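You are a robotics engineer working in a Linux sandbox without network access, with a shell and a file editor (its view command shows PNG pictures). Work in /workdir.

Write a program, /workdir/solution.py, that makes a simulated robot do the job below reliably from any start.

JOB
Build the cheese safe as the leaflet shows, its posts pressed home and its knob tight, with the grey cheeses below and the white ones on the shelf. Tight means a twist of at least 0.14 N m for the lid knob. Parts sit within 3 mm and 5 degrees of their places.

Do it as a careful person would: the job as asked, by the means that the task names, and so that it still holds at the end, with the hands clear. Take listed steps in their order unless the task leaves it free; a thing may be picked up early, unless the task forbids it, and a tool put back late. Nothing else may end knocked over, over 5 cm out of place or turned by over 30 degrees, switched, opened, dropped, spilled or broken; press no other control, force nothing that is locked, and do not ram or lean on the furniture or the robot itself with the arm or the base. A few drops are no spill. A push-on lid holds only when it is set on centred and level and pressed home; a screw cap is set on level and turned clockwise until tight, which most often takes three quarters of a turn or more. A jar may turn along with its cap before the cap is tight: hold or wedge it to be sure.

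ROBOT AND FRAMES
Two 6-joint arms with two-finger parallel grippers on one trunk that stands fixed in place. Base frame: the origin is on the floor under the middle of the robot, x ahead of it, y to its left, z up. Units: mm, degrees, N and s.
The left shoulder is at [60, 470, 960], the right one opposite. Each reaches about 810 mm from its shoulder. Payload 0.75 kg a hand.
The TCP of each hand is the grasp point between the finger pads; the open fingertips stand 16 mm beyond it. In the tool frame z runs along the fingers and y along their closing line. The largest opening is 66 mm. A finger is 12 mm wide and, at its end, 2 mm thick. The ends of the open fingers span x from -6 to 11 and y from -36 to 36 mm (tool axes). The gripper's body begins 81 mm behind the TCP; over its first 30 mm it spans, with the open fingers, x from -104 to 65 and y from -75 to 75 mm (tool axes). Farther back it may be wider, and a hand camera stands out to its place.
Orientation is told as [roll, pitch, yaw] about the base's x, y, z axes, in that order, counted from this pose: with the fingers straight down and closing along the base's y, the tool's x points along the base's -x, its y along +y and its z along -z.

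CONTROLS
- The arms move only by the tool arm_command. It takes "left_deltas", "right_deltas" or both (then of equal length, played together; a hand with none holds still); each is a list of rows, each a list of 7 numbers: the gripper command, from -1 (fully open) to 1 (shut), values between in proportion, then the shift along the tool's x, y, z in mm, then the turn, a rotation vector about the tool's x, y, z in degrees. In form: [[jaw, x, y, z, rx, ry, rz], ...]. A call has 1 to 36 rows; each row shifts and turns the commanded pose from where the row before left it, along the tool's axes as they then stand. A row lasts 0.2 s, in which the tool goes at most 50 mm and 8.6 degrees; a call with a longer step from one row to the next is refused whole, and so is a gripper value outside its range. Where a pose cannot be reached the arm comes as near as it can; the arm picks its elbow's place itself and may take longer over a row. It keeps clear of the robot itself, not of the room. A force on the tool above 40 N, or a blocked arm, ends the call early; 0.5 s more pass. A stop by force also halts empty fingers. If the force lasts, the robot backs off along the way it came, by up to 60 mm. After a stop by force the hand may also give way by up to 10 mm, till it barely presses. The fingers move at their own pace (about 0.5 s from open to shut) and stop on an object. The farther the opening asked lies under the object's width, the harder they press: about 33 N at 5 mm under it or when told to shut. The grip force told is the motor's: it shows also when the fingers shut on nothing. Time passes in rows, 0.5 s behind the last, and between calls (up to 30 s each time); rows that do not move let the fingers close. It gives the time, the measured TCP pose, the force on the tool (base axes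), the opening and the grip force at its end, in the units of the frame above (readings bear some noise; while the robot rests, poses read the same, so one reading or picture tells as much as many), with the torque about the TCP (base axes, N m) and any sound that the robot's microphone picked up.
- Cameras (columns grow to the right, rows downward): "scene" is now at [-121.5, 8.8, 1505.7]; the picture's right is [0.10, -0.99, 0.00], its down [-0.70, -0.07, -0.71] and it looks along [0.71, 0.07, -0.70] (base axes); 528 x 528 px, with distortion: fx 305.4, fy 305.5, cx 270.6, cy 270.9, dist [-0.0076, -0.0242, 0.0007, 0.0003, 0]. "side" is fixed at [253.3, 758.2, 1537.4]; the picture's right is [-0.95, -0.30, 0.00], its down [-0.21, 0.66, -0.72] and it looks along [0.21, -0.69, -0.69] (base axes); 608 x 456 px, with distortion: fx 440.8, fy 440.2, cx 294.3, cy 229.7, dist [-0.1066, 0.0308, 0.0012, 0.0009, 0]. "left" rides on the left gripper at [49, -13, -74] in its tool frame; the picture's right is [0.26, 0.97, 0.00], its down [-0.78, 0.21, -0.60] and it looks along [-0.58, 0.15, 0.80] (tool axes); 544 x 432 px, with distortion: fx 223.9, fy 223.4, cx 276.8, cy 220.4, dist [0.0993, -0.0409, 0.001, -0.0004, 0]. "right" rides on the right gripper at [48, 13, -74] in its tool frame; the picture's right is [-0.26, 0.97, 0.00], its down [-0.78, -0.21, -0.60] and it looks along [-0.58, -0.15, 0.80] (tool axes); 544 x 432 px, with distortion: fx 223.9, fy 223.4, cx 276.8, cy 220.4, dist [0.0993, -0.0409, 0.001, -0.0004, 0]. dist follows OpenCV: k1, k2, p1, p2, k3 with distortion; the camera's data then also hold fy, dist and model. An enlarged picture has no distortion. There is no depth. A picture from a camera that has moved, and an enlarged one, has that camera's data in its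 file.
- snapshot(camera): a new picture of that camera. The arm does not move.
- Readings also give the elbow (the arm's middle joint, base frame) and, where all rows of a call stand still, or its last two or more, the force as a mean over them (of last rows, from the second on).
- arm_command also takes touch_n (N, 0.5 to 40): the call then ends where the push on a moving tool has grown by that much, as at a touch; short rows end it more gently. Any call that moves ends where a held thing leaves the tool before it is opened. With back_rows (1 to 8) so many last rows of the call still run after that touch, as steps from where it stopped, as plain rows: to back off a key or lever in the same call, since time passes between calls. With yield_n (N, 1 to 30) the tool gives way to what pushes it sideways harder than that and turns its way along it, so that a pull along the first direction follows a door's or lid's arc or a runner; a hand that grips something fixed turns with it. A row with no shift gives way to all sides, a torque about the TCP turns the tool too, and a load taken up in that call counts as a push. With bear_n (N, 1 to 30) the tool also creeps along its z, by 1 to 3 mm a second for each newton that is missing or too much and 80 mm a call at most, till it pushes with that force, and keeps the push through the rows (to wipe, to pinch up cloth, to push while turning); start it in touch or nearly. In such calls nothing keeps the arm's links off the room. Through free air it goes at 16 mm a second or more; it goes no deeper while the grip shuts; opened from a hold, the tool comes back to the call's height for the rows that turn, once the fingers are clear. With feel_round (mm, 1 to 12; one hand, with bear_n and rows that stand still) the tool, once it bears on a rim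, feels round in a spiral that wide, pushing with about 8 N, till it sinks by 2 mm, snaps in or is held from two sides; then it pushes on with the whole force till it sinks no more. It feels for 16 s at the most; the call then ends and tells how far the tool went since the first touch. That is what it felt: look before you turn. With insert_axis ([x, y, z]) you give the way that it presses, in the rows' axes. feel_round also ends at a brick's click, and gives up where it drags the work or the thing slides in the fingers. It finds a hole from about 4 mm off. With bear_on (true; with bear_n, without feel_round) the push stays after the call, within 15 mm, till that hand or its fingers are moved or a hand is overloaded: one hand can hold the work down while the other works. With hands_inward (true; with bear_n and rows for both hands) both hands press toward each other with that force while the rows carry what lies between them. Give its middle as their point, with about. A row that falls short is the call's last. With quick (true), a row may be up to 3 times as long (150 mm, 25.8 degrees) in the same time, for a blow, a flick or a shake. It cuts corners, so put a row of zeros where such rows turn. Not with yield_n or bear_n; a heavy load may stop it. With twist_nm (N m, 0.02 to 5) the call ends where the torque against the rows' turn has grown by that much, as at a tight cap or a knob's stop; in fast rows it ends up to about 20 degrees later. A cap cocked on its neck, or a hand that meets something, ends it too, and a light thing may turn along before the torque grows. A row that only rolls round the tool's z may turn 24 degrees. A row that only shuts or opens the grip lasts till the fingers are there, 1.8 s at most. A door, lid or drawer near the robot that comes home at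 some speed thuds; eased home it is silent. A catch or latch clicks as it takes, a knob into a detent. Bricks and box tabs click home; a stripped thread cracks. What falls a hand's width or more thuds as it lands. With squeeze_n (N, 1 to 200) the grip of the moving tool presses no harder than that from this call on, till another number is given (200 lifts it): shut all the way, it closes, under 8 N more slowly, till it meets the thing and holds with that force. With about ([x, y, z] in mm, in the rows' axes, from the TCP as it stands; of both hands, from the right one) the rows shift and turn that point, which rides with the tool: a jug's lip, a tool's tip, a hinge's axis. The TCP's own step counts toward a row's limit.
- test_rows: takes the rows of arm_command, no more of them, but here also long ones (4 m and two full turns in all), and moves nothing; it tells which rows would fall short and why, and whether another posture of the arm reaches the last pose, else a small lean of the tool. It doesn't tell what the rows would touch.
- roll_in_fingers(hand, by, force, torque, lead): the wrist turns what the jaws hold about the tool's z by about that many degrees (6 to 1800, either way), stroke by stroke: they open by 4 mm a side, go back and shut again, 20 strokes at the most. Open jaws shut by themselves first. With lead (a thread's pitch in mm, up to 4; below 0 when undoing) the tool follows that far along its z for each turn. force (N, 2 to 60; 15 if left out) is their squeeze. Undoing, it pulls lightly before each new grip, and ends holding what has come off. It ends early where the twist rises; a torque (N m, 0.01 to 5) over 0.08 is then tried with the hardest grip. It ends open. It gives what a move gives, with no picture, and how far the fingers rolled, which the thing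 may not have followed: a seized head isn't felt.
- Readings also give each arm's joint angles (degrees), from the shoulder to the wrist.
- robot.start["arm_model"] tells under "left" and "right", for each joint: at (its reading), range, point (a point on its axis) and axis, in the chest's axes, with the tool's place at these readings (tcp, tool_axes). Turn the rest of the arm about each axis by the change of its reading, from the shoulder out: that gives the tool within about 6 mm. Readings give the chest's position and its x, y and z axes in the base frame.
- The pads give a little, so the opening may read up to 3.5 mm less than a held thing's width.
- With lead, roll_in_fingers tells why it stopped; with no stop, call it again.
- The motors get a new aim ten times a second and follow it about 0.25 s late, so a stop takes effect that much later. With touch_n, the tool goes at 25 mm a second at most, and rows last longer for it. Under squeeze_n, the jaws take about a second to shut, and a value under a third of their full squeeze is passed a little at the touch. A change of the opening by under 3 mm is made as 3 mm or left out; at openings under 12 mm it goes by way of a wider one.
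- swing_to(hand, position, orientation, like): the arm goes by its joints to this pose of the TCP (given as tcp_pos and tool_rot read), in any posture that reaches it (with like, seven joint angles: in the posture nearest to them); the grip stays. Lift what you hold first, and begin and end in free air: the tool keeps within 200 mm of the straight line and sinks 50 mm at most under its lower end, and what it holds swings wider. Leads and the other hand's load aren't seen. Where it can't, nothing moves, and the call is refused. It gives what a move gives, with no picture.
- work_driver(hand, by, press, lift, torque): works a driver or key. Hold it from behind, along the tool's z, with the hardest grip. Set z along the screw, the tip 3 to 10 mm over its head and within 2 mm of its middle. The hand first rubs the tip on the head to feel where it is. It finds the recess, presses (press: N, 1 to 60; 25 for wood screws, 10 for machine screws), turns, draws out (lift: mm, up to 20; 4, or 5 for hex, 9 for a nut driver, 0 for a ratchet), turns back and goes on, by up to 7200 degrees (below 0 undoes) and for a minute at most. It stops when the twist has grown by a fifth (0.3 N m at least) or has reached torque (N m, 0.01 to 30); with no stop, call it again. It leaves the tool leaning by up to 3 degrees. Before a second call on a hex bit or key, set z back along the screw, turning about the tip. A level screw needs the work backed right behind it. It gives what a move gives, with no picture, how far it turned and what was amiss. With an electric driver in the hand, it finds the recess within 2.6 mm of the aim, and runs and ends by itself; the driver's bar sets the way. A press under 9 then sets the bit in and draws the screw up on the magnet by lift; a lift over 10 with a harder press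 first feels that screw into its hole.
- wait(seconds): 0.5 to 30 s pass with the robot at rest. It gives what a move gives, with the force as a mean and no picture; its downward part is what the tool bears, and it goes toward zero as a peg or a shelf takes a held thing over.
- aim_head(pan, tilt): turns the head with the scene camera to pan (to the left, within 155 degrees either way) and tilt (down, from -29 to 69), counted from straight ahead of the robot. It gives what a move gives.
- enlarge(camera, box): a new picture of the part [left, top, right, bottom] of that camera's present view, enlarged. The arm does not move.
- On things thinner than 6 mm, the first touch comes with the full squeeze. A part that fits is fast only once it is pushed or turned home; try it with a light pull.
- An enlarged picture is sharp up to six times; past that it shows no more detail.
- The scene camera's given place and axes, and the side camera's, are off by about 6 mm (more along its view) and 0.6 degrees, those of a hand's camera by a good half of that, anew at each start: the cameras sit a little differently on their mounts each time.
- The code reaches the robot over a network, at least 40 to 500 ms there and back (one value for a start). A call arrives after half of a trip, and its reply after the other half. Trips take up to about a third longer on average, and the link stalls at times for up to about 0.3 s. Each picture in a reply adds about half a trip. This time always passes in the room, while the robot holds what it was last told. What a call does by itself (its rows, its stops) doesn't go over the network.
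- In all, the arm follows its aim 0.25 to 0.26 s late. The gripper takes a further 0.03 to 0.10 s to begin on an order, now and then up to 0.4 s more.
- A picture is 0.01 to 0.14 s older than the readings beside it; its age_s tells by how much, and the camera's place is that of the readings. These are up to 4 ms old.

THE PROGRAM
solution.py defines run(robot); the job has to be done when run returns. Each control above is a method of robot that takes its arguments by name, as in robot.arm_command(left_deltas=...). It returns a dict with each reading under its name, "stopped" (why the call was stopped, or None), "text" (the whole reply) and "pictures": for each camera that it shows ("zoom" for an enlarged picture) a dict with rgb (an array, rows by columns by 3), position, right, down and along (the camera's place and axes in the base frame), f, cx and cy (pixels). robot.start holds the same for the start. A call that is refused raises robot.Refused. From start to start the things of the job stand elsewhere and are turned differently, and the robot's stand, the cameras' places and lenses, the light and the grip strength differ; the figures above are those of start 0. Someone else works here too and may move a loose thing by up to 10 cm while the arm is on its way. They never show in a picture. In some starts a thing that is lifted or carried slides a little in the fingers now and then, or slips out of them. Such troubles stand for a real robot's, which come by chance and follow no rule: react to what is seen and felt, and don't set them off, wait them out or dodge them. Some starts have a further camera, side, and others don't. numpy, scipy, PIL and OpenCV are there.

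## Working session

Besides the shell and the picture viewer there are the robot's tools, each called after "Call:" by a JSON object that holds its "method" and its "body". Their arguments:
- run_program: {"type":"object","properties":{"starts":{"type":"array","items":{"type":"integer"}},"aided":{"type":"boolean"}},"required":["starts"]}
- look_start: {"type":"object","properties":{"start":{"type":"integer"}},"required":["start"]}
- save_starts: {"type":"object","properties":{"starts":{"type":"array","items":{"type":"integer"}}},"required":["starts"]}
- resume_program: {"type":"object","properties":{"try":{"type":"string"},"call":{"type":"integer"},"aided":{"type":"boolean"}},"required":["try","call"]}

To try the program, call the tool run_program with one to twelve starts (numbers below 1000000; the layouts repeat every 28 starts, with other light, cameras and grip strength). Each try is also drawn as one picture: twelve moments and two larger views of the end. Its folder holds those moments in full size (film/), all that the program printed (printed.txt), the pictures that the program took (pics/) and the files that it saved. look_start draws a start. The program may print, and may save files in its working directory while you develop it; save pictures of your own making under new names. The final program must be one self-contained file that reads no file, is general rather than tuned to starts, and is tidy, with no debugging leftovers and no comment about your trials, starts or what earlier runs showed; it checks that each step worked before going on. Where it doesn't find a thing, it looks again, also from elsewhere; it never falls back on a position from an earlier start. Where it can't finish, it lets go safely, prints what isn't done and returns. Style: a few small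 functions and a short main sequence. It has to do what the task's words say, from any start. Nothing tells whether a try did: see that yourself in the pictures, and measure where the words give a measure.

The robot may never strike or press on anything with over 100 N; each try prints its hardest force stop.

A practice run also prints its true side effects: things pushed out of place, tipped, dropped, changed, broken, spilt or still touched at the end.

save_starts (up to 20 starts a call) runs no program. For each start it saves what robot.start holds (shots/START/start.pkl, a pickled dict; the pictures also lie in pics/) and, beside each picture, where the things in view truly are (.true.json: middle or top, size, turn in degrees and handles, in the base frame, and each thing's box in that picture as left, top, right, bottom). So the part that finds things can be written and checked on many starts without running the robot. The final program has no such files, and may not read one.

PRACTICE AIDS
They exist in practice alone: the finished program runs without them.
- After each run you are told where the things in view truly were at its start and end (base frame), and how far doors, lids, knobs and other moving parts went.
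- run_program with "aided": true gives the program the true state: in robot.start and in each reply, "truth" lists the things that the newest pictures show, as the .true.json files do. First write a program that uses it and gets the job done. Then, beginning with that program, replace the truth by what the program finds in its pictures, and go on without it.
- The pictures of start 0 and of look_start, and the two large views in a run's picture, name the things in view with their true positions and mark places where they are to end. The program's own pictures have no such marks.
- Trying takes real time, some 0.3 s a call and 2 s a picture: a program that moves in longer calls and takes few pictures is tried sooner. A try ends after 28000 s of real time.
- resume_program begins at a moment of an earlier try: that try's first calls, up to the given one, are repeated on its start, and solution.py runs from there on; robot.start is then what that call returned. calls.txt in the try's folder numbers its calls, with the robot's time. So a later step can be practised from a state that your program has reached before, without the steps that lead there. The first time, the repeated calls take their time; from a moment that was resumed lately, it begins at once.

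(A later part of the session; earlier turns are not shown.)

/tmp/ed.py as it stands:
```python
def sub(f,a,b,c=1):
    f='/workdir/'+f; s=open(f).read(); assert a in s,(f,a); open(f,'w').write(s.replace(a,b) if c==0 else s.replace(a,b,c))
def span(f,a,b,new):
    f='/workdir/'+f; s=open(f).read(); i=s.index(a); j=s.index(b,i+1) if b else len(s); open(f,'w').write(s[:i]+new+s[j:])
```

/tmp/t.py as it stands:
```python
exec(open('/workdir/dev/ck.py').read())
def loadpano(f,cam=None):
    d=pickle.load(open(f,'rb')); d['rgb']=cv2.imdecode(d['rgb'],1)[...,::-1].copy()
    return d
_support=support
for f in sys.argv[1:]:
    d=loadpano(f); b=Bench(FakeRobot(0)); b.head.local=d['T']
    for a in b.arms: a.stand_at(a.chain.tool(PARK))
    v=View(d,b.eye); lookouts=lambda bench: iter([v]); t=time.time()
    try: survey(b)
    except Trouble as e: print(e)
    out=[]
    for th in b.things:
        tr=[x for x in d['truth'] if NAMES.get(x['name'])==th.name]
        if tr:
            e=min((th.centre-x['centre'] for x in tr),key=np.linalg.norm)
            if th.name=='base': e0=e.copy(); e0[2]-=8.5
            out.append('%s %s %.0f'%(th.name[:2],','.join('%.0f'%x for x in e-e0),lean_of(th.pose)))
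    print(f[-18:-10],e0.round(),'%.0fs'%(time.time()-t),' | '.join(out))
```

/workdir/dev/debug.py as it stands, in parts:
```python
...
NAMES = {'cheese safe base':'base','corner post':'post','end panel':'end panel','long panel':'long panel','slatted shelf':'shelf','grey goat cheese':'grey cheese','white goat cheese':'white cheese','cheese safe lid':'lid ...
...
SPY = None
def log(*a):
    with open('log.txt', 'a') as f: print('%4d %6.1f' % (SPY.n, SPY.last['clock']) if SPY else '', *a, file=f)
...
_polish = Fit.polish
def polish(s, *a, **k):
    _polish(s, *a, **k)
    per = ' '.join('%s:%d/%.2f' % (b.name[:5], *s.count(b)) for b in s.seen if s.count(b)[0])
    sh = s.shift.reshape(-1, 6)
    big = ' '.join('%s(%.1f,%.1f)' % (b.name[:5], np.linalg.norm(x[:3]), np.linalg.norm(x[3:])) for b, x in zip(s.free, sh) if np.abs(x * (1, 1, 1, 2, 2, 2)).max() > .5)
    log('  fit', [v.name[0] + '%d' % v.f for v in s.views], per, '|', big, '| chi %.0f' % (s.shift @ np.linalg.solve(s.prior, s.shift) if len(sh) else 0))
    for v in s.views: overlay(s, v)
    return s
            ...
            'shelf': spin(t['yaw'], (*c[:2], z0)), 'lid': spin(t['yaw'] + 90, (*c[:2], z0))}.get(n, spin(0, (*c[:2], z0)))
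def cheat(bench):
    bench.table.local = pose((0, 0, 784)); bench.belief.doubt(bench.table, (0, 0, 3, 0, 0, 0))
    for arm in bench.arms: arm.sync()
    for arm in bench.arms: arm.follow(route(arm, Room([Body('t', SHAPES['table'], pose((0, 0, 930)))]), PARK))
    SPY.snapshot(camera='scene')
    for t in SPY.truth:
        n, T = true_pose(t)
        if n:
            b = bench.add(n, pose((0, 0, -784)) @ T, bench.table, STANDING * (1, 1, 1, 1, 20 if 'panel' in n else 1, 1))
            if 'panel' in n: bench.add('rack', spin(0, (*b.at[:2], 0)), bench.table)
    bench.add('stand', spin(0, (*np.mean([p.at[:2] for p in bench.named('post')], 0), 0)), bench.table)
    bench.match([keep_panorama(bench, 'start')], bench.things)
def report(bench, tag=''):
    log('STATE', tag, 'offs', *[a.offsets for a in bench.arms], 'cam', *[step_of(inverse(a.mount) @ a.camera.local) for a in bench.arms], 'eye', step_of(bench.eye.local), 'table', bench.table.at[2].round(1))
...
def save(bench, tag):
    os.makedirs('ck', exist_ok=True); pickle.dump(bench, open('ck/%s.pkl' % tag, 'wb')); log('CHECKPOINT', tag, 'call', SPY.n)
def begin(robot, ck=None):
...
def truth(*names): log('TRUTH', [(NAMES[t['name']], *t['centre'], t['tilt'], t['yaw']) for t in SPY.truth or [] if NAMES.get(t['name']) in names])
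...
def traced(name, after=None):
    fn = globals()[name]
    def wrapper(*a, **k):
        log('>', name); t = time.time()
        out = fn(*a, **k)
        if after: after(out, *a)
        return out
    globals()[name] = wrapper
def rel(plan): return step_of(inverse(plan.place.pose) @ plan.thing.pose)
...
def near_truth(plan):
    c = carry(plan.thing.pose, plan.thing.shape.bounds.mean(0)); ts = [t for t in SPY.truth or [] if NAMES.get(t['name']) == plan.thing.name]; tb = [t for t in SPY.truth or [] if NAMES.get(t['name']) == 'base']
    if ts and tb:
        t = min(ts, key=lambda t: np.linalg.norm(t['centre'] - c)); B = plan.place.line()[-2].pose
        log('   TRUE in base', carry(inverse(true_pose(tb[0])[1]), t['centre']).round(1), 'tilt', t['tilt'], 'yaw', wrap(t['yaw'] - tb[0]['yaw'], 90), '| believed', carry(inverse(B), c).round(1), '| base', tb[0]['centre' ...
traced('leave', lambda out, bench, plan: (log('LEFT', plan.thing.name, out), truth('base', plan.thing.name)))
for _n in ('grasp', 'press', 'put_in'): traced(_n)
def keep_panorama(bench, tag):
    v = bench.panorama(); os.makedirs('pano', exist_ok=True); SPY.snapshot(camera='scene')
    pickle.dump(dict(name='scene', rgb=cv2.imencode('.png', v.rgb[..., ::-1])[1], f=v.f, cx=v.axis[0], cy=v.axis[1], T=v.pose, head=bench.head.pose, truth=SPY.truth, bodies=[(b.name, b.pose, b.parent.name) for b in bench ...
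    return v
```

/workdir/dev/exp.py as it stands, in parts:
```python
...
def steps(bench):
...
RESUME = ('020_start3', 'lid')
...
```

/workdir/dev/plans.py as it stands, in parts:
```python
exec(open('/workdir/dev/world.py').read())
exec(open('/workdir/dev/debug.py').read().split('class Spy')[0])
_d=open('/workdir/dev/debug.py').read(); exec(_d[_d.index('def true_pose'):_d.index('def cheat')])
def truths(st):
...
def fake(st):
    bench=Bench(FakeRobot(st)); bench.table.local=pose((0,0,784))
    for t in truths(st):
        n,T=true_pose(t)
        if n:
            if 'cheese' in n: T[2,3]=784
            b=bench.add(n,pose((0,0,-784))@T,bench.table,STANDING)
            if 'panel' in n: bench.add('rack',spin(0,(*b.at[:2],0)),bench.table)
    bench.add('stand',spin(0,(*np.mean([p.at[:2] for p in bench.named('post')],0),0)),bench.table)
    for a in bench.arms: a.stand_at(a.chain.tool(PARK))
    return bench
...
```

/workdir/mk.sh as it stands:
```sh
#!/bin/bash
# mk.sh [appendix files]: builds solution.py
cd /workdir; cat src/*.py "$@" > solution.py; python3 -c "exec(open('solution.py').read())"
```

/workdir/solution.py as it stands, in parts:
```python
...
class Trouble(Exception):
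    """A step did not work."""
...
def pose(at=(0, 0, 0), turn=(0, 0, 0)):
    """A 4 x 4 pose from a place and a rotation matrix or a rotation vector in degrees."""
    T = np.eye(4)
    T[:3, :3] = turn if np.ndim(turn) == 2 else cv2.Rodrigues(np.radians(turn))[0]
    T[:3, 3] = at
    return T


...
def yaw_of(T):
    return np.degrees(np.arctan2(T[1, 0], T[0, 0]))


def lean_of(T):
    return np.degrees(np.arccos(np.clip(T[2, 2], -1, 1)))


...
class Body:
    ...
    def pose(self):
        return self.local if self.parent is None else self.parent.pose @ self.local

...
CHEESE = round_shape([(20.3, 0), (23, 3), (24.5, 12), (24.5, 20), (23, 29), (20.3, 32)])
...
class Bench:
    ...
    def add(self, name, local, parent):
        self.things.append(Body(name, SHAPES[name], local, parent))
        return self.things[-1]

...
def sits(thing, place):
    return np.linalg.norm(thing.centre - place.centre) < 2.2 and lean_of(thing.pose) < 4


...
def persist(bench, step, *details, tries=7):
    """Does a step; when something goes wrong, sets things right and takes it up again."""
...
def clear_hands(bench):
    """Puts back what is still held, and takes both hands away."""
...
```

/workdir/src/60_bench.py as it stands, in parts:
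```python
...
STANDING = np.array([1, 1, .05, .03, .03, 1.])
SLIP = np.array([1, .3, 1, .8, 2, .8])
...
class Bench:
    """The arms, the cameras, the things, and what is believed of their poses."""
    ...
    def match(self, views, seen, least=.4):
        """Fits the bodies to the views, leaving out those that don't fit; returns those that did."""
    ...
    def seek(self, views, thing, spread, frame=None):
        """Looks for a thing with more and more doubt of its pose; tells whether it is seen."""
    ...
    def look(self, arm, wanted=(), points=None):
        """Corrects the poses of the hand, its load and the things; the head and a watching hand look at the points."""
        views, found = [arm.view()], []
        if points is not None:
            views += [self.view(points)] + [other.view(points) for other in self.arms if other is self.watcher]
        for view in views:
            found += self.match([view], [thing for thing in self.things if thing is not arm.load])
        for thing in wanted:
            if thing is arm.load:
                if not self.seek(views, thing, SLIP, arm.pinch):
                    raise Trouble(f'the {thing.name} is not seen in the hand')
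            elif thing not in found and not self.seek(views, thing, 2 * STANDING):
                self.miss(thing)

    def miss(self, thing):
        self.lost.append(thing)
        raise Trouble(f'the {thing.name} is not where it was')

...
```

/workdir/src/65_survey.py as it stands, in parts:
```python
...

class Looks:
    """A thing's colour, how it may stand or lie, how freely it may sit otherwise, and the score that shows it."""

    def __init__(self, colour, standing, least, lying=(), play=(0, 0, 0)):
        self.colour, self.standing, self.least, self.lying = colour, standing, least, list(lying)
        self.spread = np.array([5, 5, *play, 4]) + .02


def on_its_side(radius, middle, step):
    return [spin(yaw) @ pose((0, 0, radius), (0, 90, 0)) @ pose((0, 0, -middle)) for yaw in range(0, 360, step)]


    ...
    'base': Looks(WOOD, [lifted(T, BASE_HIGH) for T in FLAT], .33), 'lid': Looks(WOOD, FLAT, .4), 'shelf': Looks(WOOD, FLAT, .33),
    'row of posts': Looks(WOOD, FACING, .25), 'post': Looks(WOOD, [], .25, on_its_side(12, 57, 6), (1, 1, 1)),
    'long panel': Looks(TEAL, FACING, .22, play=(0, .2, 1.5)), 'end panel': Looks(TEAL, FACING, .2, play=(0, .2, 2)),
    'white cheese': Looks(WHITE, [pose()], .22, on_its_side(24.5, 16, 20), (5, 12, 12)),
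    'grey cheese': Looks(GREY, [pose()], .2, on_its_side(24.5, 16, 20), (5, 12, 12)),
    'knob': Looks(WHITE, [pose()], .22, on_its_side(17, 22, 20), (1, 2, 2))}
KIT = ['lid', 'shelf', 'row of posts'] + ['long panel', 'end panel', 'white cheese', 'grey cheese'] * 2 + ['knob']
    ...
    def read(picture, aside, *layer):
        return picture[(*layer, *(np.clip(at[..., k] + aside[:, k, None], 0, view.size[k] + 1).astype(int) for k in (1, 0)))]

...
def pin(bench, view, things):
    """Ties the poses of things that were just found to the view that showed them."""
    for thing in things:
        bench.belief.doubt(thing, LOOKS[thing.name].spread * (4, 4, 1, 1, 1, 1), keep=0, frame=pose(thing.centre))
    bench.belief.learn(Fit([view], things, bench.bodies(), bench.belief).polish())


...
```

```bash
cd /workdir; cat > /tmp/e.py <<'E'
exec(open('/workdir/dev/ed.py').read())
span('src/65_survey.py','class Looks','def on_its_side','''class Looks:
    """A thing's colour, how it may stand or lie, the score that shows it, and how far it may lean."""

    def __init__(self, colour, standing, least, lying=(), lean=(.02, .02)):
        self.colour, self.standing, self.least, self.lying = colour, standing, least, lying
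        self.spread = np.array([5, 5, .05, *lean, 4])


''')
sub('src/65_survey.py',"on_its_side(12, 57, 6), (1, 1, 1))","on_its_side(12, 57, 6))")
sub('src/65_survey.py',"play=(0, .2, 1.5)","lean=(.1, 1)")
sub('src/65_survey.py',"play=(0, .2, 2)","lean=(.1, 2)")
sub('src/65_survey.py',"on_its_side(24.5, 16, 20), (5, 12, 12))","on_its_side(24.5, 16, 20))",0)
sub('src/65_survey.py',"on_its_side(17, 22, 20), (1, 2, 2))","on_its_side(17, 22, 20))")
sub('src/65_survey.py',"bench.belief).polish())","bench.belief).polish((1.3, 1.3)))")
sub('src/60_bench.py',"SLIP = ","ASKEW = np.array([3, 3, 4, 12, 12, 1.])\nSLIP = ")
span('src/60_bench.py',"        for view in views:\n            found +=","    def miss(",'''        for view in views:
            found += self.match([view], [thing for thing in self.things if thing is not arm.load])
        for thing in wanted:
            if thing is arm.load:
                if not self.seek(views, thing, SLIP, arm.pinch):
                    raise Trouble(f'the {thing.name} is not seen in the hand')
            elif thing not in found:
                if not self.seek(views, thing, ASKEW if thing.shape is CHEESE else 2 * STANDING, pose(thing.centre)):
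                    self.miss(thing)

''')
span('dev/debug.py','def cheat','def report','')
sub('dev/debug.py',"traced('leave', lambda out, bench, plan: (log('LEFT', plan.thing.name, out), truth('base', plan.thing.name)))\nfor _n in ('grasp', 'press', 'put_in'): traced(_n)","traced('leave', lambda out, bench, plan: (log('LEFT', plan.thing.name, rel(plan), 'sits', sits(plan.thing, plan.place)), near_truth(plan)))\nfor _n in ('grasp', 'press_home', 'put_in', 'withdraw', 'put_back'): traced(_n)\ntraced('find', lambda T, bench, view, name, *a: log('FOUND', name, None if T is None else (T[:3, 3].round(), round(yaw_of(T)), round(lean_of(T))), [t['centre'] for t in SPY.truth or [] if NAMES.get(t['name']) == name]))")
span('dev/debug.py','def keep_panorama',None,'''_panorama = Bench.panorama
def panorama(bench):
    v = _panorama(bench); os.makedirs('pano', exist_ok=True)
    if SPY.truth: SPY.snapshot(camera='scene')
    pickle.dump(dict(name='scene', rgb=cv2.imencode('.png', v.rgb[..., ::-1])[1], f=v.f, cx=v.axis[0], cy=v.axis[1], T=v.pose, truth=SPY.truth, bodies=[(b.name, b.pose, b.parent.name) for b in bench.things]), open('pano/%04d.pkl' % v.n, 'wb'))
    return v
Bench.panorama = panorama
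def trouble_init(s, *a):
    Exception.__init__(s, *a); log('TROUBLE', *a, '@', '<'.join(f.name for f in traceback.extract_stack()[-2:-9:-1] if f.name not in ('wrapper', 'follow', 'run', 'persist', '<module>'))); TROUBLES.append(1)
TROUBLES = []
Trouble.__init__ = trouble_init
_tight = is_tight
def is_tight(twists):
    if len(twists) != is_tight.n: is_tight.n = len(twists); log('TWIST', twists[-1])
    return _tight(twists)
is_tight.n = 0
''')
sub('dev/debug.py',"    _polish(s, *a, **k)\n","    _polish(s, *a, **k)\n    if len(s.free) == 1 and s.free[0].parent is None and s.free[0].shape: return s\n")
open('/workdir/dev/exp.py','w').write('''RESUME = None
def run(robot):
    bench = begin(robot, RESUME and '/workdir/runs/%s/ck/%s.pkl' % RESUME)
    try:
        for k, (what, step, *details) in enumerate(steps(bench)):
            if RESUME and k <= RESUME[1]: continue
            log('STEP', k, what)
            try:
                persist(bench, step, *details)
            except Trouble as trouble:
                print(f'Not done: {what} ({trouble})'[:90]); log('GAVE UP', what)
                break
            report(bench); save(bench, k)
        clear_hands(bench); bench.panorama(); truth(*NAMES.values()); log('END', len(TROUBLES), 'troubles')
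    except Exception as e:
        log('CRASH', traceback.format_exc()); print(repr(e)[:80])
''')
E
python3 /tmp/e.py; ./mk.sh dev/debug.py dev/exp.py; export OMP_NUM_THREADS=1; (python3 /tmp/t.py pano/016_start0_start.pkl > /tmp/a.txt 2>&1 &  python3 /tmp/t.py pano/016_start22_start.pkl > /tmp/b.txt 2>&1; wait); cat /tmp/a.txt /tmp/b.txt; python3 -m pyflakes solution.py 2>&1 | head; grep -h "fit \['[lr]" runs/017*/log.txt | grep -o "grey :[0-9]*/[0-9.]*" | awk -F'[:/]' '$2>35{print int($3*10)}' | sort | uniq -c | tr '\n' ' '
```

```text
Traceback (most recent call last):
  File "/tmp/t.py", line 1, in <module>
    exec(open('/workdir/dev/ck.py').read())
    ~~~~^^^^^^^^^^^^^^^^^^^^^^^^^^^^^^^^^^^
  File "<string>", line 2, in <module>
  File "<string>", line 3, in <module>
ValueError: substring not found
Traceback (most recent call last):
  File "/tmp/t.py", line 1, in <module>
    exec(open('/workdir/dev/ck.py').read())
    ~~~~^^^^^^^^^^^^^^^^^^^^^^^^^^^^^^^^^^^
  File "<string>", line 2, in <module>
  File "<string>", line 3, in <module>
ValueError: substring not found
python3.13: No module named pyflakes
     19 10       2 4       8 5       8 6      13 7      27 8     108 9 
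```

```bash
cd /workdir; sed -i "s/_d.index('def cheat')/_d.index('def report')/; s/b=bench.add(n,pose((0,0,-784))@T,bench.table,STANDING)/b=bench.add(n,pose((0,0,-784))@T,bench.table)/" dev/plans.py; cat > dev/lint.py <<'E'
import dis,builtins,re,types
src=open('/workdir/solution.py').read(); g={}; code=compile(src,'s','exec'); exec(code,g)
attrs=set(); used=set()
def walk(c):
    for i in dis.get_instructions(c):
        if i.opname=='LOAD_GLOBAL':
            used.add(i.argval)
            if i.argval not in g and not hasattr(builtins,i.argval): print('undefined',i.argval,c.co_name)
        if i.opname=='LOAD_NAME': used.add(i.argval)
    for k in c.co_consts:
        if isinstance(k,types.CodeType): walk(k)
walk(code); print('unused',[k for k in g if k not in used and not k.startswith('__')])
print('unused attrs',[a for a in set(re.findall(r'self\.(\w+)',src)+re.findall(r'    def (\w+)',src)) if len(re.findall(r'\.'+a+r'\b',src))<(1 if 'def '+a in src else 2) and not a.startswith('__')])
E
./mk.sh; python3 dev/lint.py; ./mk.sh dev/debug.py dev/exp.py; export OMP_NUM_THREADS=1; (python3 /tmp/t.py pano/016_start0_start.pkl > /tmp/a.txt 2>&1 &  python3 /tmp/t.py pano/016_start22_start.pkl > /tmp/b.txt 2>&1; wait); cat /tmp/a.txt /tmp/b.txt
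```

```text
unused ['run']
unused attrs ['force', 'rays', 'part']
6_start0 [ 10.  -2. -11.] 55s ba 0,0,8 0 | li -1,-1,4 0 | sh 2,2,-0 0 | po -1,0,-0 0 | po -1,0,-0 0 | po -1,1,-0 0 | po 0,2,0 0 | lo -1,-1,-0 0 | en 0,0,-0 2 | wh 1,1,-0 0 | gr 1,2,-0 0 | lo 1,0,-0 0 | en -1,-1,-0 1 | wh 0,1,-0 0 | gr 1,1,-0 0 | kn -3,-1,-0 0
_start22 [ 4. -4.  6.] 56s ba 0,0,8 0 | li -2,-1,4 0 | sh 1,2,-0 0 | po -2,0,-0 0 | po -2,1,-0 0 | po -2,1,-0 0 | po -2,1,-0 0 | lo -0,-1,-0 0 | en -1,-1,-0 1 | wh 0,1,-0 0 | gr -1,2,-0 0 | lo 1,1,-0 1 | en 2,1,-1 5 | wh -1,1,-0 0 | gr -0,1,-0 0 | kn -3,-1,-0 0
```

```bash
cd /workdir; sed -i "s/^RESUME = None/RESUME, STOP = None, 1/; s/            report(bench); save(bench, k)/            report(bench); save(bench, k)\n            if k == STOP: break/" dev/exp.py; ./mk.sh dev/debug.py dev/exp.py
```

```text
(no output)
```

Call:
{"method": "run_program", "body": {"starts": [33], "aided": true}}

```text
start 33: the program ran to its end; ended at 218 s after 88 calls; force stops 0; side effects: none; picture: runs/022_start33/film.png
truly, at the start (base frame, mm): cheese safe base middle [560.0, 30.0, 805.0], turned -90.0 degrees; end panel middle [596.0, 250.0, 848.0], turned -90.0 degrees; long panel middle [665.0, 280.0, 848.0], turned -90.0 degrees; end panel middle [596.0, -190.0, 848.0], turned -90.0 degrees; long panel middle [665.0, -220.0, 848.0], turned -90.0 degrees; slatted shelf middle [475.0, 395.0, 805.0], turned 0.0 degrees; grey goat cheese middle [472.0, 206.0, 800.0], turned 69.0 degrees; grey goat cheese middle [422.0, 285.0, 800.0], turned -90.0 degrees; white goat cheese middle [349.0, 258.0, 794.0], turned -11.0 degrees; white goat cheese middle [539.0, 291.0, 800.0], turned -170.0 degrees; cheese safe lid middle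 [468.0, -265.0, 797.0], turned -90.0 degrees; corner post middle [405.0, 120.0, 857.0], turned -180.0 degrees; corner post middle [405.0, 60.0, 857.0], turned -180.0 degrees; corner post middle [405.0, 0.0, 857.0], turned -180.0 degrees; corner post middle [405.0, -60.0, 857.0], turned -180.0 degrees; lid knob middle [615.0, -319.0, 802.0], turned 61.0 degrees
truly, at the end (base frame, mm): cheese safe base middle [561.0, 30.0, 805.0], turned -91.0 degrees; end panel middle [596.0, 250.0, 848.0], turned -90.0 degrees; long panel middle [665.0, 280.0, 848.0], turned -90.0 degrees; end panel middle [596.0, -190.0, 848.0], turned -90.0 degrees; long panel middle [665.0, -220.0, 848.0], turned -90.0 degrees; slatted shelf middle [475.0, 395.0, 805.0], turned 0.0 degrees; grey goat cheese middle [472.0, 206.0, 800.0], turned 69.0 degrees; grey goat cheese middle [422.0, 285.0, 800.0], turned -90.0 degrees; white goat cheese middle [349.0, 258.0, 794.0], turned -11.0 degrees; white goat cheese middle [539.0, 291.0, 800.0], turned -170.0 degrees; cheese safe lid middle [468.0, -265.0, 797.0], turned -90.0 degrees; corner post middle [627.0, 124.0, 883.0], turned -90.0 degrees; corner post middle [405.0, 60.0, 857.0], turned 180.0 degrees; corner post middle [405.0, 0.0, 857.0], turned 180.0 degrees; corner post middle [405.0, -60.0, 857.0], turned 180.0 degrees; lid knob middle [615.0, -319.0, 802.0], turned 61.0 degrees
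```

```bash
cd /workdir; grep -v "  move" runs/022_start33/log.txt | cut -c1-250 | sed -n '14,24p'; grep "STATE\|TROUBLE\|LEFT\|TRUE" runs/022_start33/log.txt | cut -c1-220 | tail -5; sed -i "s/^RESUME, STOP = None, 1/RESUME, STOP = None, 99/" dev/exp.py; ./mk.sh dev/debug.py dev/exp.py
```

```text
  10   20.8 > find
  10   20.8   fit ['s894']  |  | chi 0
  10   20.8 FOUND white cheese (array([537., 283., 787.]), 0, 0) [[349.0, 258.0, 794.0], [539.0, 291.0, 800.0]]
  10   20.8 > find
  10   20.8 FOUND grey cheese (array([472., 199., 787.]), 0, 0) [[472.0, 206.0, 800.0], [422.0, 285.0, 800.0]]
  10   20.8 > find
  10   20.8 FOUND long panel (array([ 669., -225.,  787.]), 1, 0) [[665.0, 280.0, 848.0], [665.0, -220.0, 848.0]]
  10   20.8 > find
  10   20.8 FOUND end panel (array([604., 244., 787.]), 0, 4) [[596.0, 250.0, 848.0], [596.0, -190.0, 848.0]]
  10   20.8 > find
  10   20.8   fit ['s894']  |  | chi 0
  66  176.0    TRUE in base [66. 94. 58.] tilt 1 yaw 0.0 | believed [66.  94.5 57.7] | base [560.0, 30.0, 805.0] -90.0 [561.4  22.4 826. ]
  70  178.9    TRUE in base [66. 94. 58.] tilt 0 yaw 0.0 | believed [65.8 94.6 57.8] | base [561.0, 30.0, 805.0] -90.0 [561.8  22.2 826. ]
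  78  187.9 LEFT post [ 0.03 -0.05 -0.58  0.11  0.03  0.13] sits True
  78  187.9    TRUE in base [64.3 95.1 57. ] tilt 0 yaw 1.0 | believed [65.2 95.1 56.4] | base [561.0, 30.0, 805.0] -91.0 [562.3  22.3 826.1]
  78  187.9 STATE  offs [-0.35 -0.18  0.22  3.01 -1.92  1.6 ] [-0.39  0.13  0.   -1.92  1.57 -1.39] cam [ 0.69  4.69 -2.25 -0.07  0.05  0.08] [-0.57  0.46 -4.53 -0.12  0.11  0.23] eye [ 2.15 -2.18 -1.23 -0.24 -0.03  1.06
```

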